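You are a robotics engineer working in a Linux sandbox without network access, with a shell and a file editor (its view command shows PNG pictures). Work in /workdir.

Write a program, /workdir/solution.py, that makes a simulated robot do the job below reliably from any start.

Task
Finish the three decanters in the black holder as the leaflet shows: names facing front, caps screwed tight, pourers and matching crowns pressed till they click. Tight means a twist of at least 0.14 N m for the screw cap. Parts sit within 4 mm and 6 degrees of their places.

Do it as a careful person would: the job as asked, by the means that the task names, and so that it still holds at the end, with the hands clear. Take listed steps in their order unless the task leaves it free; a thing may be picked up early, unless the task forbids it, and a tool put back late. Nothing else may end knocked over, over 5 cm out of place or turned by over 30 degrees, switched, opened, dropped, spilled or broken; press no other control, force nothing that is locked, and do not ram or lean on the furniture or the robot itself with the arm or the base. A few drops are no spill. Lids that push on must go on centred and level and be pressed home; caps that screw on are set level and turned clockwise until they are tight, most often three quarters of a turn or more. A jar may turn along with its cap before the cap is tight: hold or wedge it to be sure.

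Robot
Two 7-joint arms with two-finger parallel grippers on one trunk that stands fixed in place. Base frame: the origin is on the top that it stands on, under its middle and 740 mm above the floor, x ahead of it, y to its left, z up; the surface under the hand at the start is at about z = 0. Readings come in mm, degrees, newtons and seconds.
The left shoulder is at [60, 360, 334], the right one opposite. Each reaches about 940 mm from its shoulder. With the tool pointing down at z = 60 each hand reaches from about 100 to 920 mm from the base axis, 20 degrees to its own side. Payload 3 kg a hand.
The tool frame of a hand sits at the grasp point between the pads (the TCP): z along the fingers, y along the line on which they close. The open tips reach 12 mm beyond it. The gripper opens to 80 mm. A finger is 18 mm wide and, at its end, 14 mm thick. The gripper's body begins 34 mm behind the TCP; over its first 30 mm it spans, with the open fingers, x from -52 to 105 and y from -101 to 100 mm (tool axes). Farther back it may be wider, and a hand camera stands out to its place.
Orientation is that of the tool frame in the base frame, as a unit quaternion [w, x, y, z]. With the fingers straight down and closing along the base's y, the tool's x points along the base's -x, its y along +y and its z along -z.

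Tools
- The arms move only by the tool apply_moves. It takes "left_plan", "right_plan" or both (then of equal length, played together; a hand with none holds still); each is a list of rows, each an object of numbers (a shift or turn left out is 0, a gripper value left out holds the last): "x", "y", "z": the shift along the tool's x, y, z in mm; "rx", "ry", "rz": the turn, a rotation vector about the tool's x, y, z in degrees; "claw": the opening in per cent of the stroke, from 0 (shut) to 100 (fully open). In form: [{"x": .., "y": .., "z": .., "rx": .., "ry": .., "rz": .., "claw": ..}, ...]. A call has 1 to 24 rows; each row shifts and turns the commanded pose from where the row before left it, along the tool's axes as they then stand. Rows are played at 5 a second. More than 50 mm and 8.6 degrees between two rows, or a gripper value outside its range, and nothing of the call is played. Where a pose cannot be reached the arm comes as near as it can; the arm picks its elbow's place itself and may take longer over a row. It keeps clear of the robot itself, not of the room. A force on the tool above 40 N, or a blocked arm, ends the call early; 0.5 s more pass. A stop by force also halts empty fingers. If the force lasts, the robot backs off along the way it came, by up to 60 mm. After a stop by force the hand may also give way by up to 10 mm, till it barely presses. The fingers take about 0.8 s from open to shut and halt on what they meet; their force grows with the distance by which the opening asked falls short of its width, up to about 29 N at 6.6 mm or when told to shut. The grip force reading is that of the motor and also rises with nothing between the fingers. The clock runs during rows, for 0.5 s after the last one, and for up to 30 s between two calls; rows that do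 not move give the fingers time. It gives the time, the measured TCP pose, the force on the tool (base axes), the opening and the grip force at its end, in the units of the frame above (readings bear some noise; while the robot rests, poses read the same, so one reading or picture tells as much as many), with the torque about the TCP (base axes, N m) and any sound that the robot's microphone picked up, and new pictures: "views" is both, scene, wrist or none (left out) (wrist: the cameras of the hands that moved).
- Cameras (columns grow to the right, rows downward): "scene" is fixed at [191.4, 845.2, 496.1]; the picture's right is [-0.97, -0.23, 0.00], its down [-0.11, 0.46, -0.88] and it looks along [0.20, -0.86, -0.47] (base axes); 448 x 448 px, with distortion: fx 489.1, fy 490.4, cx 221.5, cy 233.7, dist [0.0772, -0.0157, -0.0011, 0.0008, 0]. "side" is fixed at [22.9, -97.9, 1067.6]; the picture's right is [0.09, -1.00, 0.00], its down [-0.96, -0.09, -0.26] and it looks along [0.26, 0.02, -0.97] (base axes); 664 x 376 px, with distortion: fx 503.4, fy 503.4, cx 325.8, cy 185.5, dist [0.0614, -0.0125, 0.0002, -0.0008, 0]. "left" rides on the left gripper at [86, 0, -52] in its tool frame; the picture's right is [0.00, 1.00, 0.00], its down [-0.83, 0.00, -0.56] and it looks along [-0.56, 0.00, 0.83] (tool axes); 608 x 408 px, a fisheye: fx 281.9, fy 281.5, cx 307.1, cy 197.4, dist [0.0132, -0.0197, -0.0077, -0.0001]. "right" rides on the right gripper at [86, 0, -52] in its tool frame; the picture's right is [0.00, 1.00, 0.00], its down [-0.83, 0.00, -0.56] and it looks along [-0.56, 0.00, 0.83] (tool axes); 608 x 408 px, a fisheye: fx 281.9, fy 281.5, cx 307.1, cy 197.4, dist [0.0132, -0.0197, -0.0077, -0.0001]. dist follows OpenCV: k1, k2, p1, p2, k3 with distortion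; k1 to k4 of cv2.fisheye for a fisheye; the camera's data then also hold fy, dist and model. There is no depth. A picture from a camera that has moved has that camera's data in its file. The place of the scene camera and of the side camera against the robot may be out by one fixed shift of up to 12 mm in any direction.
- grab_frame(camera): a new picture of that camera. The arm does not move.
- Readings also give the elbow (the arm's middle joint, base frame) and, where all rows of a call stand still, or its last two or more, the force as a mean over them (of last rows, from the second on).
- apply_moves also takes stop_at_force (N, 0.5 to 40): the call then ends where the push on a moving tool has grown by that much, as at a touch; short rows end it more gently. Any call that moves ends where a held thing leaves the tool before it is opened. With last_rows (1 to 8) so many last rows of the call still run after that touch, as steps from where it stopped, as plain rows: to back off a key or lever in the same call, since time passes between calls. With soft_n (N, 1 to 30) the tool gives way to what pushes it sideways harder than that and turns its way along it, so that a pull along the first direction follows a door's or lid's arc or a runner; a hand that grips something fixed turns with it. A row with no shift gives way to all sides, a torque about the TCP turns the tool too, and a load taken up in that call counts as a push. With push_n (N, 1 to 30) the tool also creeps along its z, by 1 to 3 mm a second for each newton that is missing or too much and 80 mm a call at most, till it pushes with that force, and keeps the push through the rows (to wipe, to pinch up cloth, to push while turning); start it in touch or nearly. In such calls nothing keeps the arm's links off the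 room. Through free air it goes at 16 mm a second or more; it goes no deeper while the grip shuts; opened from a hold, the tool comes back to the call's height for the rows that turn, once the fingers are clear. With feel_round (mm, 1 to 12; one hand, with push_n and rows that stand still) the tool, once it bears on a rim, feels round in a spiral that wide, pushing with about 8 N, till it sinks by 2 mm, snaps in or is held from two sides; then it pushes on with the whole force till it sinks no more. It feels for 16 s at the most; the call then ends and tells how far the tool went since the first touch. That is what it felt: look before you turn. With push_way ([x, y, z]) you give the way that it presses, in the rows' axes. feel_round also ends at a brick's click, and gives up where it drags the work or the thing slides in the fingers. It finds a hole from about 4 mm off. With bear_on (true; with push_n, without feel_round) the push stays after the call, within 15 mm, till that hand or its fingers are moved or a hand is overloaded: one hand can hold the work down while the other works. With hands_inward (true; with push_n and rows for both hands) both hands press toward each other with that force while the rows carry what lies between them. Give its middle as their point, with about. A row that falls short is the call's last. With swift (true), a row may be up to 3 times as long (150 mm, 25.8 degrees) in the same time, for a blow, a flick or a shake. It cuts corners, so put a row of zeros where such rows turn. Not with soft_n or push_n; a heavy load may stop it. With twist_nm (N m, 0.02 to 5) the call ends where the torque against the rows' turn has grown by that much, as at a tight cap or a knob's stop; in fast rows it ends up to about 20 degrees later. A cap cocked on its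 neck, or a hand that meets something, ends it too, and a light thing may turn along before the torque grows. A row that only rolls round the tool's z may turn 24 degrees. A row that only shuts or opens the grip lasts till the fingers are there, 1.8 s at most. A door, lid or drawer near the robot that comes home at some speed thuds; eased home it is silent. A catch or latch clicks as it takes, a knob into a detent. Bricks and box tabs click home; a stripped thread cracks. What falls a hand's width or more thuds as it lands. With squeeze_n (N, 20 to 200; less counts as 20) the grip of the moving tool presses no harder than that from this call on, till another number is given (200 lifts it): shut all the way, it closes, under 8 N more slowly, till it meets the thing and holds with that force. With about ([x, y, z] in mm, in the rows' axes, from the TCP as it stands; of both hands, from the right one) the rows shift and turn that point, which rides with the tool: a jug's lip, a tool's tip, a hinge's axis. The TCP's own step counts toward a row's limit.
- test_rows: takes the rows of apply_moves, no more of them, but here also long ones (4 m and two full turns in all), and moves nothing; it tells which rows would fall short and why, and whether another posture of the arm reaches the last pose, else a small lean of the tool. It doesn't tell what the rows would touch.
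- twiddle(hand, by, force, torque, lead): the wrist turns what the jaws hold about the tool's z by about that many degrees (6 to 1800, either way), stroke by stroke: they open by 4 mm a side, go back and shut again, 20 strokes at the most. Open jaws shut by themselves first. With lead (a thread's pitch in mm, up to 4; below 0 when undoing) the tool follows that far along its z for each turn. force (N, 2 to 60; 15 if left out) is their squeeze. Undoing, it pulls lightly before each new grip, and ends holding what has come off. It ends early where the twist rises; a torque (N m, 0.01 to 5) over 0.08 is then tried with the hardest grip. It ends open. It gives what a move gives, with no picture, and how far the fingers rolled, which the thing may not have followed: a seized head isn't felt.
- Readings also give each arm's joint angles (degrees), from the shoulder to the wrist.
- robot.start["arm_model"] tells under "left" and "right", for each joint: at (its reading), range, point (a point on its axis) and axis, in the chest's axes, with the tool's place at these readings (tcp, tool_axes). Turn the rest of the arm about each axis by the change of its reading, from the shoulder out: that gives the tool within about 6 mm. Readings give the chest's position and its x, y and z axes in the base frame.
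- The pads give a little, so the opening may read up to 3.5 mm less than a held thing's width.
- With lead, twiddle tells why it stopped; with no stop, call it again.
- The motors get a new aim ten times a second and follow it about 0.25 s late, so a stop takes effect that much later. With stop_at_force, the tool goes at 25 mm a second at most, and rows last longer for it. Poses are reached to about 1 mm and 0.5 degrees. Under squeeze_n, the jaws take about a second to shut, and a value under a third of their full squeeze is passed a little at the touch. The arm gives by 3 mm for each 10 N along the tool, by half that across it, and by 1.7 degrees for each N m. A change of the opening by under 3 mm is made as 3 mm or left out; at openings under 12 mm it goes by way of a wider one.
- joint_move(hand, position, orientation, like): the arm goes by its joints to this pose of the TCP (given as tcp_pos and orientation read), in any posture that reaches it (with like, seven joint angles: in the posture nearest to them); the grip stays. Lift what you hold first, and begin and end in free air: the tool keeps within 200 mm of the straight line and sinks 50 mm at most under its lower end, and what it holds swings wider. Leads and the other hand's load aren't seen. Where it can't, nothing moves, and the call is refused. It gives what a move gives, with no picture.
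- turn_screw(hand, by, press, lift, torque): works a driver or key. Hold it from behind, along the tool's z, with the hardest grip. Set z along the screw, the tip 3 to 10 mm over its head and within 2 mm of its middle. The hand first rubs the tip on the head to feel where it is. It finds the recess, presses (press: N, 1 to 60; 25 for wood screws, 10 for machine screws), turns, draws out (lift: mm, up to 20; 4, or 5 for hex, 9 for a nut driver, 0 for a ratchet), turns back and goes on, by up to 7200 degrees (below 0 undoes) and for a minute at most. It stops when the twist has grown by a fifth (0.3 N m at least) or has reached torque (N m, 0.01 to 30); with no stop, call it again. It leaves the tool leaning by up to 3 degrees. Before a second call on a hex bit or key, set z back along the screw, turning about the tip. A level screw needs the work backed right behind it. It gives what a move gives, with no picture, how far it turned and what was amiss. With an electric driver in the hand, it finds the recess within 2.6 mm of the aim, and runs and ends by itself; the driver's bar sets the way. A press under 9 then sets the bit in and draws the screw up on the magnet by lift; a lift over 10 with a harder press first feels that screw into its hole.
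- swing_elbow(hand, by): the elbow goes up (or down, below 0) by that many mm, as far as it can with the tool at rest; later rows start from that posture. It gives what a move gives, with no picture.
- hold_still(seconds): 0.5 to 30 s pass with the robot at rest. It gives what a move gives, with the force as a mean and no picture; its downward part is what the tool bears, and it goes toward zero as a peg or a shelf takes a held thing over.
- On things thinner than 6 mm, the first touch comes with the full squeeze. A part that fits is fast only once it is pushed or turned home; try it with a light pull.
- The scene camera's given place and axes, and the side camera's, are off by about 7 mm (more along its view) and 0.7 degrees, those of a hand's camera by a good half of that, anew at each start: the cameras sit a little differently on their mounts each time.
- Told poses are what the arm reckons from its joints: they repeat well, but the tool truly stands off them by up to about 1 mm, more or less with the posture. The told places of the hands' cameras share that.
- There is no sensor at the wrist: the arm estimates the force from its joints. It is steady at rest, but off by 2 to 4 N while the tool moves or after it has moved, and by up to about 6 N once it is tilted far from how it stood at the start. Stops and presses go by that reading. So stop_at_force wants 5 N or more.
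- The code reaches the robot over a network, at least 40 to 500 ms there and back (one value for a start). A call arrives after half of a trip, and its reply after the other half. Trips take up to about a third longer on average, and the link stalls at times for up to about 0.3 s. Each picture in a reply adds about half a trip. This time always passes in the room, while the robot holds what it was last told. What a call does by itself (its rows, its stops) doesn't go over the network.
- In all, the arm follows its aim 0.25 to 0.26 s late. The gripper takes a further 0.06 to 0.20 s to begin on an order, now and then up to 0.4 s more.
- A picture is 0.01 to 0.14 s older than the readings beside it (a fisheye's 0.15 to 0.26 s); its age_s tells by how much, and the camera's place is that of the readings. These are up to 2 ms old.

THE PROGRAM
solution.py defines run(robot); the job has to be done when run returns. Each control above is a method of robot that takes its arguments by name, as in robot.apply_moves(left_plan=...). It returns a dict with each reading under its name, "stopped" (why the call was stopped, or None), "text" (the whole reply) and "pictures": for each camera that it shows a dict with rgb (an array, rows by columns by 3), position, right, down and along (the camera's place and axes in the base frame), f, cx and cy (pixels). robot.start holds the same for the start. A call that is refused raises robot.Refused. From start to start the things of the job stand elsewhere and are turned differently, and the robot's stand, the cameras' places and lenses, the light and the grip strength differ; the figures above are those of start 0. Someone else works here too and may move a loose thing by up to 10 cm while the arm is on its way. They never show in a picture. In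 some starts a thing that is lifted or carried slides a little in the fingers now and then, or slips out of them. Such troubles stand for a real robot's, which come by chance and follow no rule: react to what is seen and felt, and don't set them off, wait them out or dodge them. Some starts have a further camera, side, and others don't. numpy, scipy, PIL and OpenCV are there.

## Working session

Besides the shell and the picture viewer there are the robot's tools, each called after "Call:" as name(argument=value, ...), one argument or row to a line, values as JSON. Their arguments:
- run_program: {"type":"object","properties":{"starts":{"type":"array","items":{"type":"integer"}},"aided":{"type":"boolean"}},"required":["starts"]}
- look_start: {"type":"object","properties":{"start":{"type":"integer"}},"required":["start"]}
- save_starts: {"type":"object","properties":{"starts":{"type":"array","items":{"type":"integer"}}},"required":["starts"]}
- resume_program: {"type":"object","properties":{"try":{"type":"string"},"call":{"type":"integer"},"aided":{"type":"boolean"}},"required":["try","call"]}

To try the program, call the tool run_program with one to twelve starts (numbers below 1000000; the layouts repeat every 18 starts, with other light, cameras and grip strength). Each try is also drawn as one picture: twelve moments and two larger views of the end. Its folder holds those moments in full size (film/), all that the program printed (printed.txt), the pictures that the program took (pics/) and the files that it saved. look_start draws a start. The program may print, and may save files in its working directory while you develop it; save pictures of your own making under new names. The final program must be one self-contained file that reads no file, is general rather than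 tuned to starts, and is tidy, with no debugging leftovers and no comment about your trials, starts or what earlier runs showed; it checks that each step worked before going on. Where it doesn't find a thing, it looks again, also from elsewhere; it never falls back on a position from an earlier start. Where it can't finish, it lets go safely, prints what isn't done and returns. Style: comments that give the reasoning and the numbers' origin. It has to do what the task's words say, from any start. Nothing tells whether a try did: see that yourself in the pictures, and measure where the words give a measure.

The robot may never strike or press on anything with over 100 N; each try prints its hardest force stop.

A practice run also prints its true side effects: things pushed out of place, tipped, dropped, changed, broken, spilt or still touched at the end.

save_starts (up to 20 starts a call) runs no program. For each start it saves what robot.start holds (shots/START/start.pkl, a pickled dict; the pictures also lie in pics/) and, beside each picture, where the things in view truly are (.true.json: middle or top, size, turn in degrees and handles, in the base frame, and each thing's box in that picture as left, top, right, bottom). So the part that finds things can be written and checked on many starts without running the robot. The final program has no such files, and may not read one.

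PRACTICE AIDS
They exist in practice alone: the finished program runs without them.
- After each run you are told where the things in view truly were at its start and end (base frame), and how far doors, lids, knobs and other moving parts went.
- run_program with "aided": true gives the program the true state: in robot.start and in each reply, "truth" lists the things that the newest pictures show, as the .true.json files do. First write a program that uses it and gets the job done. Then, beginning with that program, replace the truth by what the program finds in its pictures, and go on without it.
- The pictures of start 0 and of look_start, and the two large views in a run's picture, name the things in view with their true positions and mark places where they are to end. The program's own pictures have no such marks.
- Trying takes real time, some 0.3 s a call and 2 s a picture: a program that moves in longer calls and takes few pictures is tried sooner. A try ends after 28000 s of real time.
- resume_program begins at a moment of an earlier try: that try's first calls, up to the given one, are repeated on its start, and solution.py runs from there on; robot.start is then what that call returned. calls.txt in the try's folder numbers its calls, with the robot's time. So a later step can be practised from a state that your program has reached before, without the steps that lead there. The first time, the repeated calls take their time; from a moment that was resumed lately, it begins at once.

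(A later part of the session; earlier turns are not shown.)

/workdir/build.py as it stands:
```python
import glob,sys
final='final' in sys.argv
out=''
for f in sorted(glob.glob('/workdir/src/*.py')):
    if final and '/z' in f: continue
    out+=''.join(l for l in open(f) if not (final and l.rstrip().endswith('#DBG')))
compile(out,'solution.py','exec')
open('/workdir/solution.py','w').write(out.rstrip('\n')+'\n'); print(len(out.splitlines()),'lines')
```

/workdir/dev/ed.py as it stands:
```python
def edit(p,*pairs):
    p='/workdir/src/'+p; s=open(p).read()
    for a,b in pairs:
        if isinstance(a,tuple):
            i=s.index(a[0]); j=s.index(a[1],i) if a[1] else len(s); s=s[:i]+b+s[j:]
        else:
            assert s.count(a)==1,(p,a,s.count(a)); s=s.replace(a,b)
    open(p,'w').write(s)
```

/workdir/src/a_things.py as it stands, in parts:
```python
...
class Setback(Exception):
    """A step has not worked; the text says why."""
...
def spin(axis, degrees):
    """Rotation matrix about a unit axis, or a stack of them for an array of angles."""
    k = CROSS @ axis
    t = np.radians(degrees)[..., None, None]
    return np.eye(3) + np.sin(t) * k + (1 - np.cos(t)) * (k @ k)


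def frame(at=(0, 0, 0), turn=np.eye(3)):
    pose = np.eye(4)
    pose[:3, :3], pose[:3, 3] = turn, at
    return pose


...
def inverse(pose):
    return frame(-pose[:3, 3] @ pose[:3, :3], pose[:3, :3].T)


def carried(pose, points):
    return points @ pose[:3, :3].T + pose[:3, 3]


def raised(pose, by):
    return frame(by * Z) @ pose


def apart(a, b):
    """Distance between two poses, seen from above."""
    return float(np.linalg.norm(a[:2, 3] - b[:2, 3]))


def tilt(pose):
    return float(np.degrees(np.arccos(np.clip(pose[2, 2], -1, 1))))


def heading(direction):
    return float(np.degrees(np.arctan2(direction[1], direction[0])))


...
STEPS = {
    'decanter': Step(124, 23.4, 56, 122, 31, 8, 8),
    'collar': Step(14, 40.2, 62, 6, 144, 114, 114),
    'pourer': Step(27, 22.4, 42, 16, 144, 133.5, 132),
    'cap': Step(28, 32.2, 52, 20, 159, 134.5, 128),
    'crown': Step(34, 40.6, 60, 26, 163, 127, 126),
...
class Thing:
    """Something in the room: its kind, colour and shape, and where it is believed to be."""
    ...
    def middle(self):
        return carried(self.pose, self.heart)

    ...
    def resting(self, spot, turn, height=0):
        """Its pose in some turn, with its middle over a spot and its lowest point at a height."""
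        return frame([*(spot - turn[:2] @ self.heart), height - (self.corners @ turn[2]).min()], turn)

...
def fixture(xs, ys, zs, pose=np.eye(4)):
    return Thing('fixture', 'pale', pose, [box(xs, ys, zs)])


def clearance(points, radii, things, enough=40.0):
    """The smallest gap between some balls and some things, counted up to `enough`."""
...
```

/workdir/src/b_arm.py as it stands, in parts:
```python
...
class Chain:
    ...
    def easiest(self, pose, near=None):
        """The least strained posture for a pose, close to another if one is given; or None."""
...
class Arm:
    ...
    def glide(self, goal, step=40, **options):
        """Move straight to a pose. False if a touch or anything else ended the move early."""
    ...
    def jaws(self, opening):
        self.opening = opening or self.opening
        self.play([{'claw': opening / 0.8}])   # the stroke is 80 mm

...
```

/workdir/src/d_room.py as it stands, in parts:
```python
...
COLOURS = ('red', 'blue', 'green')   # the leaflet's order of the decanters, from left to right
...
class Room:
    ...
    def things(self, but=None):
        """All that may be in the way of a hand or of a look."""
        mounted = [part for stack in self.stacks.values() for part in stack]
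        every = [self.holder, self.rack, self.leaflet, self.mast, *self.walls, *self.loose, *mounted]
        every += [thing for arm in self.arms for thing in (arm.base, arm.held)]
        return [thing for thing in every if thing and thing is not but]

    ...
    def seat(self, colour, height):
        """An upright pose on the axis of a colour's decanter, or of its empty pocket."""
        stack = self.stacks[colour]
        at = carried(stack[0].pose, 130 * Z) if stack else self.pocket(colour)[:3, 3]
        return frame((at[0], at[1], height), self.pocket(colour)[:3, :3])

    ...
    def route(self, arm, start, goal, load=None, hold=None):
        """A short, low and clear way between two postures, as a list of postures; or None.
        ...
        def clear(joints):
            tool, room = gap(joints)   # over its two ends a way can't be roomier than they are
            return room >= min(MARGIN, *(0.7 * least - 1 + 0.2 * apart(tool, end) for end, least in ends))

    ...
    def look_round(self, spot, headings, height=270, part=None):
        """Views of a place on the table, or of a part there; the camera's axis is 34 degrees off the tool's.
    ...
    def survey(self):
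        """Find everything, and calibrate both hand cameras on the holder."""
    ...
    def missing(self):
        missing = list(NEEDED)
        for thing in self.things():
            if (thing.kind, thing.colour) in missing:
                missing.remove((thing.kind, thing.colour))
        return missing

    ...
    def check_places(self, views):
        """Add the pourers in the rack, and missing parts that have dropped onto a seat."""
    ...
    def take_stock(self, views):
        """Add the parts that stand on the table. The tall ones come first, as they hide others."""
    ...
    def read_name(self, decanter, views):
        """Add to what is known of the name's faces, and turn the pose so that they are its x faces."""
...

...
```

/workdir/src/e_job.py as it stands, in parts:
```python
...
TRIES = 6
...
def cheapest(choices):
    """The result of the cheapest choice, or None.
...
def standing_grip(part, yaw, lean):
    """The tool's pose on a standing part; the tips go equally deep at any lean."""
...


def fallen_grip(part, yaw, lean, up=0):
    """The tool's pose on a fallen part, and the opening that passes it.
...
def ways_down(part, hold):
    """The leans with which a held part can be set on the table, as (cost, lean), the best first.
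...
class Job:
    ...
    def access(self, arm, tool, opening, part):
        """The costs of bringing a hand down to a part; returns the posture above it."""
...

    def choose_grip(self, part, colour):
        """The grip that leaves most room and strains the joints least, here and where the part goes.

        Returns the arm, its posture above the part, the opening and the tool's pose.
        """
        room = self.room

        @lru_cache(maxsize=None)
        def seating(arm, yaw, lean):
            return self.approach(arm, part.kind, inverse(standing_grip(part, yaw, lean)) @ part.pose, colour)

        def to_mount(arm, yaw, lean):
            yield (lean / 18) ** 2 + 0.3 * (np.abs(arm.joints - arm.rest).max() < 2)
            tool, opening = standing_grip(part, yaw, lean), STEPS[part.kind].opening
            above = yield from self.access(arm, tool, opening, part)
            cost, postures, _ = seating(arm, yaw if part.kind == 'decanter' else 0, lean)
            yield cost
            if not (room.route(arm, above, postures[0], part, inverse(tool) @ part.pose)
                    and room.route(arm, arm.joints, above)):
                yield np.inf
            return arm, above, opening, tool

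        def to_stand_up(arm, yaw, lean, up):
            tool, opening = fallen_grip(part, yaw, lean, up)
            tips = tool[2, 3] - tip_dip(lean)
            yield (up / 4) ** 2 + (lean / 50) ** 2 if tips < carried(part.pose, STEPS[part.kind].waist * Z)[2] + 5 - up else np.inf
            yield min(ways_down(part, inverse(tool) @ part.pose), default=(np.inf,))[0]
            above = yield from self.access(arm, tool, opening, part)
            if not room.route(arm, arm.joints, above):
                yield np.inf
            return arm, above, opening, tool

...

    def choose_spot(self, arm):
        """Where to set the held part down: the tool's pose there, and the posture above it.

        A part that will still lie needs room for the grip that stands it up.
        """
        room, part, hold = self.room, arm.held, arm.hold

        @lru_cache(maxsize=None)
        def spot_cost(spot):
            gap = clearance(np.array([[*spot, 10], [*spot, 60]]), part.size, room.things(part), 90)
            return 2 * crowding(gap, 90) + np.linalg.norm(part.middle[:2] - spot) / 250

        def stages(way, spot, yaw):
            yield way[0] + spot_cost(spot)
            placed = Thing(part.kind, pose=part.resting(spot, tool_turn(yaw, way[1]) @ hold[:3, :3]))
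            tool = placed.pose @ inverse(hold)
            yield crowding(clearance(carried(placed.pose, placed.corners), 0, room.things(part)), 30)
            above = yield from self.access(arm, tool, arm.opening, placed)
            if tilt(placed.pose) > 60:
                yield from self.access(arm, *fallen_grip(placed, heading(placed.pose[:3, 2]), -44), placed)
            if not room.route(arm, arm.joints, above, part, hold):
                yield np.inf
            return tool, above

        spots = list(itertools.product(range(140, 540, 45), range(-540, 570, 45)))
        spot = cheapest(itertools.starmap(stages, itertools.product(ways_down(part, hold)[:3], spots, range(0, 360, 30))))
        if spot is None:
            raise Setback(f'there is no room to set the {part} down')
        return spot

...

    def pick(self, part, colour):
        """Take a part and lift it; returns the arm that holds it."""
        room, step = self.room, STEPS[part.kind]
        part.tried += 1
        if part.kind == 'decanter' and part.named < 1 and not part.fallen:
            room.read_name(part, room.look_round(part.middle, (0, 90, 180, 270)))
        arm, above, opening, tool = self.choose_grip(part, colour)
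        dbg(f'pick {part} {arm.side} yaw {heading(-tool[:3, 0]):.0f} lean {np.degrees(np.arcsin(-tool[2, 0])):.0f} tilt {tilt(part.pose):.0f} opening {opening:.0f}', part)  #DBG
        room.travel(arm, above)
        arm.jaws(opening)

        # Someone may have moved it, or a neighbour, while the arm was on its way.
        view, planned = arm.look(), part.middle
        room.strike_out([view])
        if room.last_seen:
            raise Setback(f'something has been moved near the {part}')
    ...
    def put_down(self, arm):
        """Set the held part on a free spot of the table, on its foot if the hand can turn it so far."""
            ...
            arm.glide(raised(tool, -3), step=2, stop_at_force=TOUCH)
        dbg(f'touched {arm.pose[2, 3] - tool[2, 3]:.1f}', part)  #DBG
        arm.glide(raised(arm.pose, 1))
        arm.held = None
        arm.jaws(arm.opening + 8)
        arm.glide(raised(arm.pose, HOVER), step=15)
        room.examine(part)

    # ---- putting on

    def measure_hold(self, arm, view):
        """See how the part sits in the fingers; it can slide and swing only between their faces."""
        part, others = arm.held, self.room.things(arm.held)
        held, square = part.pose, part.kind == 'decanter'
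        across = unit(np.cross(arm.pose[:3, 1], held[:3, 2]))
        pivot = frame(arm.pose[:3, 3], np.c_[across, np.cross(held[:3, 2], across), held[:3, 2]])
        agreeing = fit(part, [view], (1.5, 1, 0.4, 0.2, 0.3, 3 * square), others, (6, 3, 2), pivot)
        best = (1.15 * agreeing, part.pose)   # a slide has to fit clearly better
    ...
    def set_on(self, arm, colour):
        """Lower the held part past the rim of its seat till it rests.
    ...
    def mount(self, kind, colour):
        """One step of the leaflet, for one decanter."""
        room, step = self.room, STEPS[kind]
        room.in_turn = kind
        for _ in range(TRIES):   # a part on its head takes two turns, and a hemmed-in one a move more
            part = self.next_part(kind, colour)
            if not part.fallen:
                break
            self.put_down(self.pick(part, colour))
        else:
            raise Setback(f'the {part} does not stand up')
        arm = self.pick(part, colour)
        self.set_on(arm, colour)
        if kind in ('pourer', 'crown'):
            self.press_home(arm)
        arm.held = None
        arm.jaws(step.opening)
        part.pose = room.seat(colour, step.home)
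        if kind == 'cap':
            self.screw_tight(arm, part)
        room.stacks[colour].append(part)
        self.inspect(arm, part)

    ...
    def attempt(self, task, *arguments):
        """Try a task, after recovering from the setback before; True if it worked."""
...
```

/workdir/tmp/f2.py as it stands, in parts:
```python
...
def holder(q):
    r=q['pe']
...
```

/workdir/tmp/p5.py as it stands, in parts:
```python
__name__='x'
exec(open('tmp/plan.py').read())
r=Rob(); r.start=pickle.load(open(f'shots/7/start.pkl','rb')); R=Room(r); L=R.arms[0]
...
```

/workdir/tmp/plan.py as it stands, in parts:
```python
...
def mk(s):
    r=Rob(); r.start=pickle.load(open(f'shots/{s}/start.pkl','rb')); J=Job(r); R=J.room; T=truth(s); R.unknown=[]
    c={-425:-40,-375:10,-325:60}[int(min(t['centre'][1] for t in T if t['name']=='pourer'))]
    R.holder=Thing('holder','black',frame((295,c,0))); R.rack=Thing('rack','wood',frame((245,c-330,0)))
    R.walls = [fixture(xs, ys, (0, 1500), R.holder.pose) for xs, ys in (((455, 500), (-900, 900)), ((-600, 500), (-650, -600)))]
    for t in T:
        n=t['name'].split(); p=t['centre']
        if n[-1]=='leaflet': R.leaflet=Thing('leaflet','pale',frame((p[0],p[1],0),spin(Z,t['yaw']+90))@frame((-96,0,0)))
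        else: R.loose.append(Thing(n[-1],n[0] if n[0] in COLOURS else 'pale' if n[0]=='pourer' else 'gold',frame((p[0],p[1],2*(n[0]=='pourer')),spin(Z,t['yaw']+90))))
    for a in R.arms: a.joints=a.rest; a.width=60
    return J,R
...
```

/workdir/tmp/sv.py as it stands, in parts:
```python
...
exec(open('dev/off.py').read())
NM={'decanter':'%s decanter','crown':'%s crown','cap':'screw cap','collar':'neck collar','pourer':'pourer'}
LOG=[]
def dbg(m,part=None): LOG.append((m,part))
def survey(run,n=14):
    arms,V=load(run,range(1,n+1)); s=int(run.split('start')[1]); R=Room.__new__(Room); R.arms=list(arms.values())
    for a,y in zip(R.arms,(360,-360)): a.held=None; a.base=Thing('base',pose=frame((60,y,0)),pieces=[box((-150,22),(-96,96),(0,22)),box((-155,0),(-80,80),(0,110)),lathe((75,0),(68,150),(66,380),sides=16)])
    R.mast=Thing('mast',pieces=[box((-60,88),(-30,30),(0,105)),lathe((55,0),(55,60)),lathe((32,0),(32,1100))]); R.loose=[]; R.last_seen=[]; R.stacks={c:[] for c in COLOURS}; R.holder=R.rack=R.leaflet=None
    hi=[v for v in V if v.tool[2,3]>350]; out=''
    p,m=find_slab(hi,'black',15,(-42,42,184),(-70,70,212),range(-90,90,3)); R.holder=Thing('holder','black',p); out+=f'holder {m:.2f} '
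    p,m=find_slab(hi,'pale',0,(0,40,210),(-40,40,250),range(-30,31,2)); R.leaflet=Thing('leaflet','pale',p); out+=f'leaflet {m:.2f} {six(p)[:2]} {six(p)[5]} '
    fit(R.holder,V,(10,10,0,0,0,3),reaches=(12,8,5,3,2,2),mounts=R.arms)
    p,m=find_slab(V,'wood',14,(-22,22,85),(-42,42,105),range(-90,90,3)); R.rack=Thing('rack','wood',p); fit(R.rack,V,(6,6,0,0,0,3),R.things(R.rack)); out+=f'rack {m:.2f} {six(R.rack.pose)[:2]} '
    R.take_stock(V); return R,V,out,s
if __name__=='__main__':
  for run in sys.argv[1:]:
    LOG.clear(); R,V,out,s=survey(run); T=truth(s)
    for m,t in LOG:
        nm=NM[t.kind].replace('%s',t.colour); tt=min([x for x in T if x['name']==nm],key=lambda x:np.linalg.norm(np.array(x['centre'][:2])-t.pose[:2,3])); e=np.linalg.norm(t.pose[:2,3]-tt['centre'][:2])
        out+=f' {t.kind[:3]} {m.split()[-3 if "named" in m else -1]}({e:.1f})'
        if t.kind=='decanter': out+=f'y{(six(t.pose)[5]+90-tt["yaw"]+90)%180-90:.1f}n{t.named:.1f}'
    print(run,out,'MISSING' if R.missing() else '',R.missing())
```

```bash
cd /workdir; python3 - <<'E'
s=open('tmp/sv.py').read()
s=s.replace("Thing('base',pose=","Thing('base','pale',pose=").replace("Thing('mast',pieces","Thing('mast','pale',pieces").replace("R.loose=[];","R.loose=[]; R.walls=[]; R.in_turn=None;")
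s=s.replace("    R.take_stock(V);","    R.walls = [fixture(xs, ys, (0, 1500), R.holder.pose) for xs, ys in (((455, 500), (-900, 900)), ((-600, 500), (-650, -600)))]\n    R.check_places(V); R.take_stock(V);")
s=s.replace("def dbg(m,part=None): LOG.append((m,part))","def dbg(m,part=None):\n    if part: LOG.append((m,part))")
s=s.replace("""out+=f' {t.kind[:3]} {m.split()[-3 if "named" in m else -1]}({e:.1f})'""","out+=f' {t.kind[:3]}({e:.1f})'").replace("LOG.clear(); R,V","t0=time.time(); LOG.clear(); R,V").replace("R.missing())\n","R.missing(),round(time.time()-t0))\n")
open('tmp/sv.py','w').write(s)
E
cat > tmp/pf.py <<'E'
exec(open('tmp/plan.py').read().split("if __name__")[0])
def dbg(m,p=None):
    if 'cheap' in m: print('     ',m.strip(),end='')
def ang(tool): return f'yaw {heading(-tool[:3, 0]):.0f} lean {np.degrees(np.arcsin(-tool[2, 0])):.0f}'
def sim(s,kind,col,spot,slant,az,done=0):
    J,R=mk(s)
    for k in list(STEPS)[:list(STEPS).index(kind)]:
        for c in COLOURS:
            p=next(p for p in R.loose if p.kind==k and p.colour not in set(COLOURS)-{c}); R.loose.remove(p); p.pose=R.seat(c,STEPS[k].home); R.stacks[c].append(p)
    part=min((p for p in R.loose if p.kind==kind and p.colour==col),key=lambda p:np.linalg.norm(p.middle[:2]-spot))
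    part.pose=part.resting(np.array(spot,float),spin(Z,az)@spin(Y,slant))
    print(s,part,spot,slant,az,'gap',round(clearance(carried(part.pose,part.corners),0,R.things(part))))
    for _ in range(5):
        if not part.fallen: return True
        t0=time.time()
        try: arm,above,opening,tool=J.choose_grip(part,col)
        except Setback as e: print('   FAIL',e); return False
        print(' pick',arm.side[0],ang(tool),'z %.0f'%tool[2,3],'op %.0f'%opening,'%.0fs'%(time.time()-t0),end='')
        for o in R.arms: o.joints=o.rest
        R.loose.remove(part); arm.held=part; arm.hold=inverse(tool)@part.pose; arm.opening=opening
        arm.joints=arm.chain.easiest(raised(tool,47),above); part.pose=raised(part.pose,47); t0=time.time()
        try: tool,above=J.choose_spot(arm)
        except Setback as e: print('   FAIL',e); return False
        pose=tool@arm.hold; T=tilt(pose); print(' down',tool[:3,3].round(),ang(tool),'tilt %.0f'%T,'%.0fs'%(time.time()-t0))
        part.pose=pose; arm.held=None; arm.joints=above
        part.pose=part.resting(part.middle[:2],spin(Z,heading(pose[:3,2]))@spin(Y,0 if T<25 else 90 if T<130 else 180)); R.loose.append(part)
if __name__=='__main__':
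  for a in [(8,'pourer','pale',(363,-484),68,-37),(8,'pourer','pale',(137,-456),90,32),(8,'pourer','pale',(386,-312),68,4),(8,'cap','gold',(319,-378),90,156),(8,'crown','green',(463,-26),90,-113),
          (10,'pourer','pale',(299,-425),139,66),(10,'cap','gold',(357,-194),166,-165),(10,'crown','blue',(418,-402),180,0),(10,'decanter','blue',(68,160),90,43),(1,'crown','green',(395,-200),90,-118),(1,'collar','gold',(420,12),90,30),(8,'pourer','pale',(364,-570),90,175)]: sim(*a)
E
(python3 tmp/sv.py 017_start1 017_start2 017_start3 017_start5 018_start8 018_start10 > tmp/sv.out 2>&1 &) ; python3 tmp/pf.py; cat tmp/sv.out
```

```text
8 pourer (363, -484) 68 -37 gap 11
      cheapest 2.56 pick r yaw 143 lean 16 z 17 op 38 2s      cheapest 4.30 down [ 412. -539.   20.] yaw 30 lean -45 tilt 7 3s
8 pourer (137, -456) 90 32 gap 35
   FAIL no hand gets at the pourer
8 pourer (386, -312) 68 4 gap 10
   FAIL no hand gets at the pourer
8 cap (319, -378) 90 156 gap 30
      cheapest 15.29 pick l yaw -114 lean 8 z 29 op 51 1s      cheapest 17.93 down [455. 317.  29.] yaw 90 lean -0 tilt 90 6s
      cheapest 2.48 pick l yaw 180 lean 28 z 20 op 48 1s      cheapest 2.26 down [458. 315.  24.] yaw -0 lean -54 tilt 8 0s
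8 green crown (463, -26) 90 -113 gap 40
      cheapest 16.97 pick l yaw -23 lean 8 z 37 op 63 2s      cheapest 16.46 down [455. 317.  37.] yaw 90 lean -0 tilt 90 3s
      cheapest 2.00 pick l yaw -0 lean -52 z 23 op 56 2s      cheapest 0.83 down [457. 315.  31.] yaw 180 lean 33 tilt 5 0s
10 pourer (299, -425) 139 66 gap 20
      cheapest 20.85 pick r yaw -24 lean -44 z 23 op 45 2s      cheapest 21.82 down [ 496. -488.   18.] yaw -60 lean 21 tilt 109 14s
      cheapest 5.02 pick r yaw 164 lean 24 z 17 op 38 2s      cheapest 6.04 down [ 503. -538.   20.] yaw 30 lean -51 tilt 15 0s
10 cap (357, -194) 166 -165 gap 2
      cheapest 26.47 pick l yaw 135 lean 16 z 27 op 48 9s      cheapest 22.79 down [505. 448.  25.] yaw -30 lean -54 tilt 116 12s
      cheapest 2.89 pick l yaw -44 lean 28 z 20 op 48 2s      cheapest 2.25 down [503. 451.  24.] yaw 30 lean -54 tilt 8 0s
10 blue crown (418, -402) 180 0 gap 40
      cheapest 17.34 pick l yaw -45 lean 28 z 25 op 56 14s      cheapest 20.55 down [500. 406.  25.] yaw 60 lean -54 tilt 98 17s
      cheapest 2.43 pick l yaw 60 lean 28 z 24 op 56 2s      cheapest 1.87 down [458. 405.  30.] yaw 0 lean -57 tilt 5 1s
10 blue decanter (68, 160) 90 43 gap 40
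      cheapest 25.76 pick l yaw -137 lean -40 z 29 op 52 3s      cheapest 18.53 down [500. 514.  28.] yaw 150 lean -36 tilt 94 6s
      cheapest 1.78 pick l yaw -30 lean -44 z 29 op 52 2s      cheapest 0.83 down [457. 541. 125.] yaw -150 lean 45 tilt 1 0s
1 green crown (395, -200) 90 -118 gap -1
      cheapest 15.88 pick l yaw 152 lean -4 z 37 op 63 2s      cheapest 17.50 down [499. 406.  37.] yaw -60 lean 0 tilt 90 4s
      cheapest 1.97 pick l yaw 30 lean -52 z 23 op 56 1s      cheapest 0.83 down [502. 405.  31.] yaw 180 lean 33 tilt 5 0s
1 collar (420, 12) 90 30 gap 21
      cheapest 20.24 pick r yaw 30 lean -12 z 30 op 58 1s      cheapest 17.15 down [321. 360.  30.] yaw -30 lean -12 tilt 90 4s
      cheapest 5.98 pick l yaw -30 lean -56 z 28 op 58 1s      cheapest 3.14 down [371. 360.  15.] yaw 180 lean 21 tilt 13 0s
8 pourer (364, -570) 90 175 gap 40
      cheapest 17.28 pick r yaw -95 lean 4 z 16 op 42 2s      cheapest 18.60 down [275. 270.  16.] yaw 90 lean -0 tilt 90 8s
      cheapest 4.78 pick l yaw -0 lean -48 z 17 op 38 1s      cheapest 4.18 down [368. 268.  22.] yaw 150 lean 27 tilt 15 1s
017_start1 holder 0.86 leaflet 0.91 [516.0, 40.0] 2.0 rack 0.55 [244.77, -270.28]  pou(0.4) pou(0.4) pou(0.4) dec(0.4)y0.5n4.4 dec(1.0)y0.1n4.2 dec(0.4)y-0.3n3.9 cro(0.3) cro(0.4) cro(0.7) col(0.5) col(0.6) col(0.3) cap(0.3) cap(0.2) cap(0.1)  [] 22
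017_start2 holder 0.89 leaflet 0.86 [524.0, -80.0] 0.0 rack 0.59 [243.51, -370.15]  pou(1.7) pou(1.5) pou(1.3) dec(0.6)y0.9n3.2 dec(1.0)y-0.4n4.9 dec(0.4)y2.0n6.1 cro(1.4) cro(1.2) cro(1.6) col(0.3) col(0.4) col(0.9) cap(2.1) cap(0.8) cap(1.3)  [] 18
017_start3 holder 0.87 leaflet 0.82 [508.0, -20.0] 2.0 rack 0.56 [244.9, -270.08]  pou(0.3) pou(0.1) pou(0.1) dec(0.7)y-1.3n3.4 dec(0.5)y0.2n7.3 dec(0.3)y0.6n6.4 cro(0.2) cro(0.2) cro(0.7) col(0.4) col(0.4) col(0.5) cap(0.6) cap(0.5) cap(0.8)  [] 17
017_start5 holder 0.86 leaflet 0.82 [460.0, 88.0] 4.0 rack 0.55 [244.32, -370.35]  pou(0.8) pou(0.8) pou(0.7) dec(0.8)y-0.6n5.5 dec(0.3)y-0.9n1.3 dec(0.2)y0.0n4.9 cro(0.8) cro(0.8) cro(0.9) col(0.2) col(0.7) cap(1.2) cap(0.1) col(0.9) cap(0.3)  [] 13
018_start8 holder 0.88 leaflet 0.87 [536.0, -32.0] 2.0 rack 0.53 [245.34, -370.56]  pou(0.6) pou(0.7) pou(0.8) dec(0.7)y0.7n3.2 dec(0.3)y0.2n6.3 dec(0.7)y-0.3n4.8 cro(0.6) cro(0.8) cro(0.4) col(0.6) cap(0.6) cap(0.8) col(0.6) cap(0.9) col(0.5)  [] 13
018_start10 holder 0.90 leaflet 0.88 [480.0, -32.0] 2.0 rack 0.57 [245.6, -370.52]  pou(0.8) pou(0.8) pou(0.8) dec(0.6)y0.3n4.2 dec(0.9)y-0.8n4.2 dec(0.8)y0.9n4.4 cro(0.3) cro(0.5) cro(0.5) col(0.4) col(0.5) col(0.6) cap(1.5) cap(0.1) cap(1.3)  [] 16
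```

```bash
cd /workdir; cat > tmp/pf2.py <<'E'
exec(open('tmp/pf.py').read().split("if __name__")[0])
for s,spot,slant,az in ((8,(137,-456),90,32),(8,(386,-312),68,4)):
    J,R=mk(s); part=[p for p in R.loose if p.kind=='pourer'][0]; part.pose=part.resting(np.array(spot,float),spin(Z,az)@spin(Y,slant))
    for arm in R.arms:
        for k in range(4):
            out=''
            for lean in (-40,-20,0,20):
                tool,op=fallen_grip(part,az+90*k,lean,5); c=[]
                for x in J.access(arm,tool,op,part):
                    c.append(round(x,1))
                    if x==np.inf: break
                out+=f' {lean}:{c}'
            print(arm.side[0],k,out.replace('np.float64',''))
    print(R.arms[0].chain.range.tolist())
E
python3 tmp/pf2.py
```

```text
Traceback (most recent call last):
  File "/workdir/tmp/pf2.py", line 1, in <module>
    exec(open('tmp/pf.py').read().split("if __name__")[0])
    ~~~~^^^^^^^^^^^^^^^^^^^^^^^^^^^^^^^^^^^^^^^^^^^^^^^^^^
  File "<string>", line 1
    exec(open('tmp/plan.py').read().split("
                                          ^
SyntaxError: unterminated string literal (detected at line 1)
```

```bash
cd /workdir; sed -i "1s/.*/exec(open('tmp\/plan.py').read().split('if __na'+'me__')[0])/" tmp/pf2.py tmp/pf.py; python3 tmp/pf2.py
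```

```text
l 0  -40:[inf] -20:[inf] 0:[inf] 20:[inf]
l 1  -40:[inf] -20:[inf] 0:[inf] 20:[(0.9), 0, inf]
l 2  -40:[inf] -20:[inf] 0:[inf] 20:[inf]
l 3  -40:[inf] -20:[inf] 0:[inf] 20:[inf]
r 0  -40:[inf] -20:[inf] 0:[inf] 20:[inf]
r 1  -40:[inf] -20:[inf] 0:[inf] 20:[(0.9), 0, (9.4), inf]
r 2  -40:[inf] -20:[inf] 0:[inf] 20:[inf]
r 3  -40:[inf] -20:[inf] 0:[inf] 20:[inf]
[[-164.0, 164.0], [-99.0, 99.0], [-164.0, 164.0], [6.0, 174.0], [-164.0, 164.0], [-33.0, 179.0], [-209.0, 119.0]]
l 0  -40:[inf] -20:[inf] 0:[(1.2), inf] 20:[(1.2), inf]
l 1  -40:[inf] -20:[(1.2), inf] 0:[(1.3), inf] 20:[inf]
l 2  -40:[inf] -20:[(1.2), inf] 0:[(1.2), inf] 20:[inf]
l 3  -40:[inf] -20:[inf] 0:[(1.3), inf] 20:[inf]
r 0  -40:[inf] -20:[inf] 0:[(1.2), inf] 20:[(1.2), inf]
r 1  -40:[inf] -20:[(1.2), inf] 0:[(1.3), inf] 20:[inf]
r 2  -40:[inf] -20:[(1.2), inf] 0:[(1.2), inf] 20:[inf]
r 3  -40:[inf] -20:[inf] 0:[(1.3), inf] 20:[inf]
[[-164.0, 164.0], [-99.0, 99.0], [-164.0, 164.0], [6.0, 174.0], [-164.0, 164.0], [-33.0, 179.0], [-209.0, 119.0]]
```

```bash
cd /workdir; python3 - <<'E'
import sys; sys.path.insert(0,'dev')
from ed import edit
edit('e_job.py',
("    def choose_grip(self, part, colour):","    def choose_grip(self, part, colour=None):"),
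("        Returns the arm, its posture above the part, the opening and the tool's pose.\n","        Returns the arm, its posture above the part, the opening and the tool's pose; or None.\n        Without a colour the part is only to be moved.\n"),
(("        def to_mount(","        def to_stand_up"),'''        def when_standing(arm, yaw, lean):
            yield (lean / 18) ** 2 + 0.3 * (np.abs(arm.joints - arm.rest).max() < 2)
            tool, opening = standing_grip(part, yaw, lean), STEPS[part.kind].opening
            above = yield from self.access(arm, tool, opening, part)
            if colour:
                cost, postures, _ = seating(arm, yaw if part.kind == 'decanter' else 0, lean)
                yield cost
                yield 0 if room.route(arm, above, postures[0], part, inverse(tool) @ part.pose) else np.inf
            yield 0 if room.route(arm, arm.joints, above) else np.inf
            return arm, above, opening, tool

'''),
(("        def to_stand_up(","    def choose_spot"),'''        def when_fallen(arm, yaw, lean, up):
            yield (up / 4) ** 2 + (lean / 50) ** 2
            tool, opening = fallen_grip(part, yaw, lean, up)
            yield min(ways_down(part, inverse(tool) @ part.pose), default=(np.inf,))[0]
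            above = yield from self.access(arm, tool, opening, part)
            yield 0 if room.route(arm, arm.joints, above) else np.inf
            return arm, above, opening, tool

        if not part.fallen:
            choices = itertools.product(room.arms, range(0, 360, 5), range(-40, 41, 5))
            return cheapest(itertools.starmap(when_standing, choices))
        turns = 15 if tilt(part.pose) > 165 else 180 if part.kind == 'decanter' else 90
        yaws = heading(part.pose[:3, 2]) + np.arange(0, 360, turns)
        return cheapest(itertools.starmap(when_fallen, itertools.product(room.arms, yaws, range(-60, 61, 4), (0, 4))))

'''),
("            if not room.route(arm, arm.joints, above, part, hold):\n                yield np.inf\n","            yield 0 if room.route(arm, arm.joints, above, part, hold) else np.inf\n"),
(("    def pick(self","        dbg(f'pick {part}"),'''    def pick(self, part, arm, above, opening, tool):
        """Take a part and lift it; returns the arm that holds it."""
        room, step = self.room, STEPS[part.kind]
        part.tried += 1
'''),
("    # ---- putting on\n",'''    def fetch(self, kind, colour):
        """Pick up a part for a step. One that has fallen is first stood up, one that is hemmed in is freed."""
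        room = self.room
        for _ in range(TRIES):
            part = self.next_part(kind, colour)
            if kind == 'decanter' and part.named < 1 and not part.fallen:
                room.read_name(part, room.look_round(part.middle, (0, 90, 180, 270), part=part))
            grip = self.choose_grip(part, colour)
            if grip and not part.fallen:
                return self.pick(part, *grip)
            near = [other for other in room.loose if other is not part and apart(other.pose, part.pose) < 150]
            near.sort(key=lambda other: apart(other.pose, part.pose))
            while not grip:
                if not near:
                    raise Setback(f'no hand gets at the {kind}')
                part = near.pop(0)
                grip = self.choose_grip(part)
            self.put_down(self.pick(part, *grip))
        raise Setback(f'the {kind} does not stand up')

    # ---- putting on
'''),
(("        for _ in range(TRIES):   # a part on its head","        self.set_on(arm, colour)"),"""        arm = self.fetch(kind, colour)
        part = arm.held
"""))
E
cat > src/zz_test.py <<'E'


def run(robot):
    job = Job(robot); room = job.room
    room.survey()
    rng = np.random.default_rng(int(abs(room.loose[5].pose[0, 3]) * 10))
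    real_next = job.next_part
    def next_part(kind, colour):
        real_next(kind, colour)
        parts = [p for p in room.loose if p.kind == kind and p.colour not in set(COLOURS) - {colour}]
        return min(parts, key=lambda p: (p in before, -p.pose[1, 3]))
    job.next_part = next_part
    job.attempt(job.withdraw)
    before = list(room.loose)
    for kind, colour in [('pourer', 'red'), ('cap', 'red'), ('crown', 'red'), ('decanter', 'blue'), ('pourer', 'red'), ('crown', 'green'), ('cap', 'red')]:
        before = list(room.loose)
        room.stacks['red'] = []
        arm = None
        for _ in range(3):
            if job.attempt(job.fetch, kind, colour): break
        else: continue
        arm = next(a for a in room.arms if a.held); part = arm.held
        arm.glide(raised(arm.aim, 30 if kind == 'decanter' else rng.uniform(10, 60)))
        if kind == 'pourer': arm.glide(frame((50, 0, 0)) @ arm.aim)
        a = rng.uniform(-25, 25) if kind != 'decanter' else -32
        arm.glide(arm.aim @ frame(turn=spin(Y, a)))
        at = part.middle; arm.held = None
        before = list(room.loose)
        arm.jaws(STEPS[kind].opening)
        arm.glide(raised(arm.aim, 40))
        dbg(f'DROP {part} from {at.round()}')
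        room.last_seen.append(at)
        for _ in range(4):
            if job.attempt(job.fetch, kind, colour): break
        else:
            dbg('FAILED'); continue
        arm = next(a for a in room.arms if a.held)
        dbg('RECOVERED', arm.held)
        job.attempt(job.put_down, arm)
    job.attempt(job.withdraw)
E
python3 build.py
```

```text
1667 lines
```

Call:
run_program(
  starts=[11,12],
  aided=true,
)

```text
start 11: the program ran to its end; ended at 2164 s after 1063 calls; force stops 1, the hardest at 40 N; side effects: none; picture: runs/019_start11/film.png
truly, at the start (base frame, mm): red decanter middle [481.0, 305.0, 68.0], turned -57.0 degrees; neck collar middle [424.0, 64.0, 6.0], turned -130.0 degrees; blue decanter middle [195.0, 176.0, 68.0], turned -59.0 degrees; neck collar middle [180.0, 43.0, 6.0], turned 23.0 degrees; green decanter middle [323.0, 204.0, 68.0], turned -105.0 degrees; neck collar middle [446.0, -189.0, 6.0], turned 15.0 degrees; pourer middle [245.0, -315.0, 15.0], turned -90.0 degrees; screw cap middle [334.0, -315.0, 18.0], turned -121.0 degrees; red crown middle [498.0, -343.0, 24.0], turned -89.0 degrees; pourer middle [245.0, -370.0, 15.0], turned -90.0 degrees; screw cap middle [339.0, -394.0, 18.0], turned -114.0 degrees; blue crown middle [438.0, -381.0, 24.0], turned -97.0 degrees; pourer middle [245.0, -425.0, 15.0], turned -90.0 degrees; screw cap middle [298.0, -509.0, 18.0], turned -171.0 degrees; green crown middle [432.0, -303.0, 24.0], turned -82.0 degrees; decanter leaflet middle [597.0, 41.0, 133.0], turned -90.0 degrees
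truly, at the end (base frame, mm): red decanter middle [481.0, 305.0, 68.0], turned -57.0 degrees; neck collar middle [424.0, 64.0, 6.0], turned -130.0 degrees; blue decanter middle [197.0, 150.0, 26.0], turned -162.0 degrees; neck collar middle [180.0, 43.0, 6.0], turned 23.0 degrees; green decanter middle [323.0, 204.0, 68.0], turned -105.0 degrees; neck collar middle [446.0, -189.0, 6.0], turned 15.0 degrees; pourer middle [512.0, 576.0, 7.0], turned -176.0 degrees; screw cap middle [335.0, -316.0, 18.0], turned -122.0 degrees; red crown middle [500.0, -493.0, 24.0], turned 79.0 degrees; pourer middle [245.0, -370.0, 15.0], turned -90.0 degrees; screw cap middle [339.0, -394.0, 18.0], turned -114.0 degrees; blue crown middle [438.0, -381.0, 24.0], turned -97.0 degrees; pourer middle [245.0, -425.0, 15.0], turned -90.0 degrees; screw cap middle [298.0, -509.0, 18.0], turned -171.0 degrees; green crown middle [432.0, -303.0, 24.0], turned -82.0 degrees
the left arm was stopped on its way: stopped (left hand): the force on the tool passed its limit at 40 N (the readings are from after the stop); the commanded pose is now the measured one
the left arm was stopped on its way: stopped (left hand): the arm was blocked; the commanded pose is now the measured one
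joint_move was refused: it found no way there; nothing moved
joint_move was refused: it found no way there; nothing moved
joint_move was refused: it found no way there; nothing moved
joint_move was refused: it found no way there; nothing moved
joint_move was refused: it found no way there; nothing moved
joint_move was refused: it found no way there; nothing moved
joint_move was refused: it found no way there; nothing moved
joint_move was refused: it found no way there; nothing moved
joint_move was refused: it found no way there; nothing moved
joint_move was refused: it found no way there; nothing moved
joint_move was refused: it found no way there; nothing moved
joint_move was refused: it found no way there; nothing moved
joint_move was refused: it found no way there; nothing moved
joint_move was refused: it found no way there; nothing moved
joint_move was refused: it found no way there; nothing moved
joint_move was refused: it found no way there; nothing moved
joint_move was refused: it found no way there; nothing moved
joint_move was refused: it found no way there; nothing moved
joint_move was refused: it found no way there; nothing moved
joint_move was refused: it found no way there; nothing moved

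start 12: the program ran to its end; ended at 3542 s after 1899 calls; force stops 5, the hardest at 61 N; side effects: none; picture: runs/019_start12/film.png
truly, at the start (base frame, mm): red decanter middle [371.0, 303.0, 68.0], turned 44.0 degrees; neck collar middle [491.0, 4.0, 6.0], turned -167.0 degrees; blue decanter middle [155.0, 180.0, 68.0], turned 174.0 degrees; neck collar middle [180.0, -144.0, 6.0], turned 42.0 degrees; green decanter middle [422.0, 217.0, 68.0], turned -109.0 degrees; neck collar middle [366.0, 22.0, 6.0], turned -5.0 degrees; pourer middle [245.0, -315.0, 15.0], turned -90.0 degrees; screw cap middle [391.0, -329.0, 18.0], turned -81.0 degrees; red crown middle [542.0, -337.0, 24.0], turned -128.0 degrees; pourer middle [245.0, -370.0, 15.0], turned -90.0 degrees; screw cap middle [333.0, -335.0, 18.0], turned -80.0 degrees; blue crown middle [432.0, -428.0, 24.0], turned -104.0 degrees; pourer middle [245.0, -425.0, 15.0], turned -90.0 degrees; screw cap middle [315.0, -451.0, 18.0], turned -126.0 degrees; green crown middle [388.0, -228.0, 24.0], turned -67.0 degrees; decanter leaflet middle [630.0, -20.0, 133.0], turned -90.0 degrees
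truly, at the end (base frame, mm): red decanter middle [371.0, 303.0, 68.0], turned 44.0 degrees; neck collar middle [491.0, 4.0, 6.0], turned -167.0 degrees; blue decanter middle [273.0, 451.0, 68.0], turned -58.0 degrees; neck collar middle [180.0, -144.0, 6.0], turned 42.0 degrees; green decanter middle [422.0, 217.0, 68.0], turned -109.0 degrees; neck collar middle [366.0, 22.0, 6.0], turned -5.0 degrees; pourer middle [455.0, 405.0, 13.0], turned -128.0 degrees; screw cap middle [481.0, 558.0, 16.0], turned -52.0 degrees; red crown middle [502.0, -314.0, 24.0], turned -129.0 degrees; pourer middle [245.0, -370.0, 15.0], turned -90.0 degrees; screw cap middle [333.0, -335.0, 18.0], turned -80.0 degrees; blue crown middle [432.0, -428.0, 24.0], turned -104.0 degrees; pourer middle [245.0, -425.0, 15.0], turned -90.0 degrees; screw cap middle [315.0, -451.0, 18.0], turned -126.0 degrees; green crown middle [141.0, 135.0, 24.0], turned 32.0 degrees
the pourer does not stand up
something has been moved near the pourer
the left arm was stopped on its way: stopped (left hand): the force on the tool passed its limit at 40 N (the readings are from after the stop); the commanded pose is now the measured one
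the left arm was stopped on its way: stopped (left hand): the force on the tool passed its limit at 61 N (the readings are from after the stop); the commanded pose is now the measured one
the left arm was stopped on its way: stopped (left hand): the force on the tool passed its limit at 42 N (the readings are from after the stop); the commanded pose is now the measured one
the left arm was stopped on its way: stopped (left hand): the force on the tool passed its limit at 40 N (the readings are from after the stop); the commanded pose is now the measured one
the pourer does not stand up
the pourer does not stand up
something has been moved near the cap
something has been moved near the cap
something has been moved near the cap
```

```bash
cd /workdir; cat > tmp/ev.sh <<'E'
grep -vE '^   \.|^   cheap|^came|^found|^in place|^refit|^search \[\]' runs/$1/log.txt | sed 's/np.float64//g; s/\.0\b//g; s/ | at/ @/' | cut -c1-${2:-150}
E
chmod +x tmp/ev.sh; tmp/ev.sh 019_start11 | tail -n +4 | head -90
```

```text
pick pourer left yaw -25 lean -15 tilt 0 opening 42 @ [244.6, -315.8, 15.1] true [245, -315, 15] yaw -90 tilt 0
DROP pourer from [ 292. -313.   81.]
search [('pourer', 0, [179, 156, 34]), ('pourer', 0.98, [288, -334, 13]), ('pourer', 0.08, [299, -217, 15]), ('pourer', 0, [-13, -436, 14]), ('pourer'
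examined pourer in 4 views: tilt 69 az -173 like 0.9724126941861305 @ [288.7, -333.6, 12] true [289, -334, 11] yaw -150 tilt 68
pick pourer left yaw 7 lean 4 tilt 69 opening 38 @ [288.7, -333.6, 12] true [289, -334, 11] yaw -150 tilt 68
put down pourer at [ 142. -179.   20.] yaw 30 lean -51 tilt 14
touched 1.2 @ [140.1, -180.4, 15.8] true [140, -180, 14] yaw -139 tilt 13
examined pourer in 2 views: tilt 146 az -157 like 0.8687726665444777 @ [143.8, -178.4, 19.4] true [143, -179, 13] yaw -139 tilt 0
pick pourer left yaw 23 lean -8 tilt 146 opening 38 @ [143.8, -178.4, 19.4] true [143, -179, 13] yaw -139 tilt 0
put down pourer at [455. 540.  16.] yaw 150 lean -48 tilt 106
touched 5.3 @ [455, 539.4, 19] true [458, 538, 14] yaw -8 tilt 40
examined pourer in 4 views: tilt 91 az 153 like 0.9401262926027583 @ [445.6, 543.2, 12.2] true [447, 543, 12] yaw 62 tilt 90
pick pourer left yaw -27 lean 28 tilt 91 opening 38 @ [445.6, 543.2, 12.2] true [447, 543, 12] yaw 62 tilt 90
put down pourer at [462. 544.  21.] yaw 30 lean -51 tilt 12
SETBACK the left arm was stopped on its way: stopped (left hand): the force on the tool passed its limit at 40 N (the readings are from after the stop
put down pourer at [462. 544.  21.] yaw 30 lean -51 tilt 12
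SETBACK the left arm was stopped on its way: stopped (left hand): the arm was blocked; the commanded pose is now the measured one
put down pourer at [462. 544.  21.] yaw 30 lean -51 tilt 12
touched 15.3 @ [455.7, 539.3, 29.7] true [456, 539, 28] yaw 42 tilt 11
examined pourer in 4 views: tilt 0 az 0 like 0 @ [465.2, 539.8, 13.1] true [512, 576, 7] yaw -176 tilt 93
struck out pourer 0.00 @ [465.2, 539.8, 13.1] true [512, 576, 7] yaw -176 tilt 93
search [('pourer', 0, [191, 195, 18]), ('pourer', 0.11, [218, 457, 33])]
search [('pourer', 0.4, [671, 138, 14])]
search [('pourer', 0.17, [507, 578, 16])]
search [('pourer', 0, [173, 155, 14]), ('pourer', 0, [385, -392, 14]), ('pourer', 0, [453, -412, 14]), ('pourer', 0, [319, -92, 14])]
SETBACK joint_move was refused: it found no way there; nothing moved
search [('pourer', 0, [188, 194, 15]), ('pourer', 0.25, [214, 451, 28])]
search [('pourer', 0.43, [503, 577, 18])]
search [('pourer', 0, [169, 156, 15]), ('pourer', 0, [432, -336, 13]), ('pourer', 0, [141, 167, 14])]
SETBACK joint_move was refused: it found no way there; nothing moved
FAILED
search [('pourer', 0, [192, 195, 15]), ('pourer', 0.07, [213, 456, 32])]
search [('pourer', 0.39, [501, 578, 19])]
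search [('pourer', 0, [180, 152, 15]), ('pourer', 0.07, [299, 138, 14]), ('pourer', 0, [433, -339, 14]), ('pourer', 0, [466, -412, 16]), ('pourer', 0,
SETBACK joint_move was refused: it found no way there; nothing moved
search [('pourer', 0.17, [56, 510, 19]), ('pourer', 0, [653, 54, 15])]
search [('pourer', 0.18, [505, 578, 18])]
search [('pourer', 0, [184, 153, 15]), ('pourer', 0, [373, -399, 13]), ('pourer', 0, [467, -420, 20]), ('pourer', 0, [304, 41, 14]), ('pourer', 0, [14
SETBACK joint_move was refused: it found no way there; nothing moved
search [('pourer', 0.05, [142, 454, 34])]
search [('pourer', 0.07, [503, 578, 21]), ('pourer', 0, [196, 183, 34])]
search [('pourer', 0, [180, 152, 15]), ('pourer', 0, [412, -381, 41]), ('pourer', 0, [470, -427, 14])]
SETBACK joint_move was refused: it found no way there; nothing moved
search [('pourer', 0, [189, 196, 14]), ('pourer', 0.12, [220, 456, 32])]
search [('pourer', 0.34, [552, 237, 12]), ('pourer', 0.16, [34, 501, 40])]
search [('pourer', 0.07, [500, 579, 21])]
search [('pourer', 0, [168, 156, 15]), ('pourer', 0.1, [299, 138, 14]), ('pourer', 0.31, [418, -356, 14]), ('pourer', 0, [454, -414, 14]), ('pourer', 
SETBACK joint_move was refused: it found no way there; nothing moved
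search [('pourer', 0.12, [219, 456, 33]), ('pourer', 0.18, [102, 648, 16])]
search [('pourer', 0.09, [79, 503, 42]), ('pourer', 0.4, [664, 109, 14])]
search [('pourer', 0.4, [501, 577, 22])]
search [('pourer', 0, [179, 153, 14]), ('pourer', 0, [447, -330, 14]), ('pourer', 0, [456, -415, 14]), ('pourer', 0, [-37, 272, 13])]
SETBACK joint_move was refused: it found no way there; nothing moved
search [('pourer', 0, [190, 196, 15]), ('pourer', 0.13, [215, 458, 32])]
search [('pourer', 0.61, [99, 453, 32]), ('pourer', 0.24, [24, 508, 37])]
examined pourer in 0 views: tilt 0 az 0 like None @ [98.9, 453.4, 13.1] true [512, 576, 7] yaw -176 tilt 93
pick red crown right yaw 180 lean -0 tilt 0 opening 60 @ [497.4, -343.5, 23.5] true [498, -343, 24] yaw -89 tilt 0
DROP red crown from [ 500. -344.  113.]
search [('red crown', 0.91, [650, -342, 23]), ('red crown', 0.91, [650, -341, 22])]
examined red crown in 4 views: tilt 90 az -180 like 0.9116898690959984 @ [648.1, -342.1, 21] true [648, -341, 21] yaw -91 tilt 90
pick red crown right yaw 0 lean 24 tilt 90 opening 56 @ [648.1, -342.1, 21] true [648, -341, 21] yaw -91 tilt 90
put down red crown at [ 458. -495.   30.] yaw -0 lean -60 tilt 6
touched 2.2 @ [455.4, -495.4, 27.6] true [455, -495, 26] yaw -84 tilt 7
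examined red crown in 4 views: tilt 0 az 0 like 0.9656321432585889 @ [460.8, -494.9, 23.5] true [461, -495, 24] yaw -80 tilt 0
pick red crown right yaw -70 lean -0 tilt 0 opening 60 @ [460.8, -494.9, 23.5] true [461, -495, 24] yaw -80 tilt 0
RECOVERED @ [461.3, -492.6, 70.2] true [462, -493, 70] yaw -81 tilt 0
put down red crown at [ 500. -495.   34.] yaw 90 lean -0 tilt 0
touched 0.1 @ [500.5, -495.4, 23.7] true [501, -494, 24] yaw 79 tilt 0
examined red crown in 4 views: tilt 0 az 0 like 0.9531968154304881 @ [499.4, -493.5, 23.5] true [500, -493, 24] yaw 79 tilt 0
pick blue decanter right yaw 120 lean -5 tilt 0 opening 56 @ [195.3, 175.6, 68] yaw 32.2 true [195, 176, 68] yaw -59 tilt 0
DROP blue decanter from [181. 201. 154.]
SETBACK joint_move was refused: it found no way there; nothing moved
SETBACK joint_move was refused: it found no way there; nothing moved
SETBACK joint_move was refused: it found no way there; nothing moved
SETBACK joint_move was refused: it found no way there; nothing moved
FAILED
SETBACK joint_move was refused: it found no way there; nothing moved
SETBACK joint_move was refused: it found no way there; nothing moved
SETBACK joint_move was refused: it found no way there; nothing moved
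SETBACK joint_move was refused: it found no way there; nothing moved
SETBACK joint_move was refused: it found no way there; nothing moved
SETBACK joint_move was refused: it found no way there; nothing moved
SETBACK joint_move was refused: it found no way there; nothing moved
SETBACK joint_move was refused: it found no way there; nothing moved
SETBACK joint_move was refused: it found no way there; nothing moved
```

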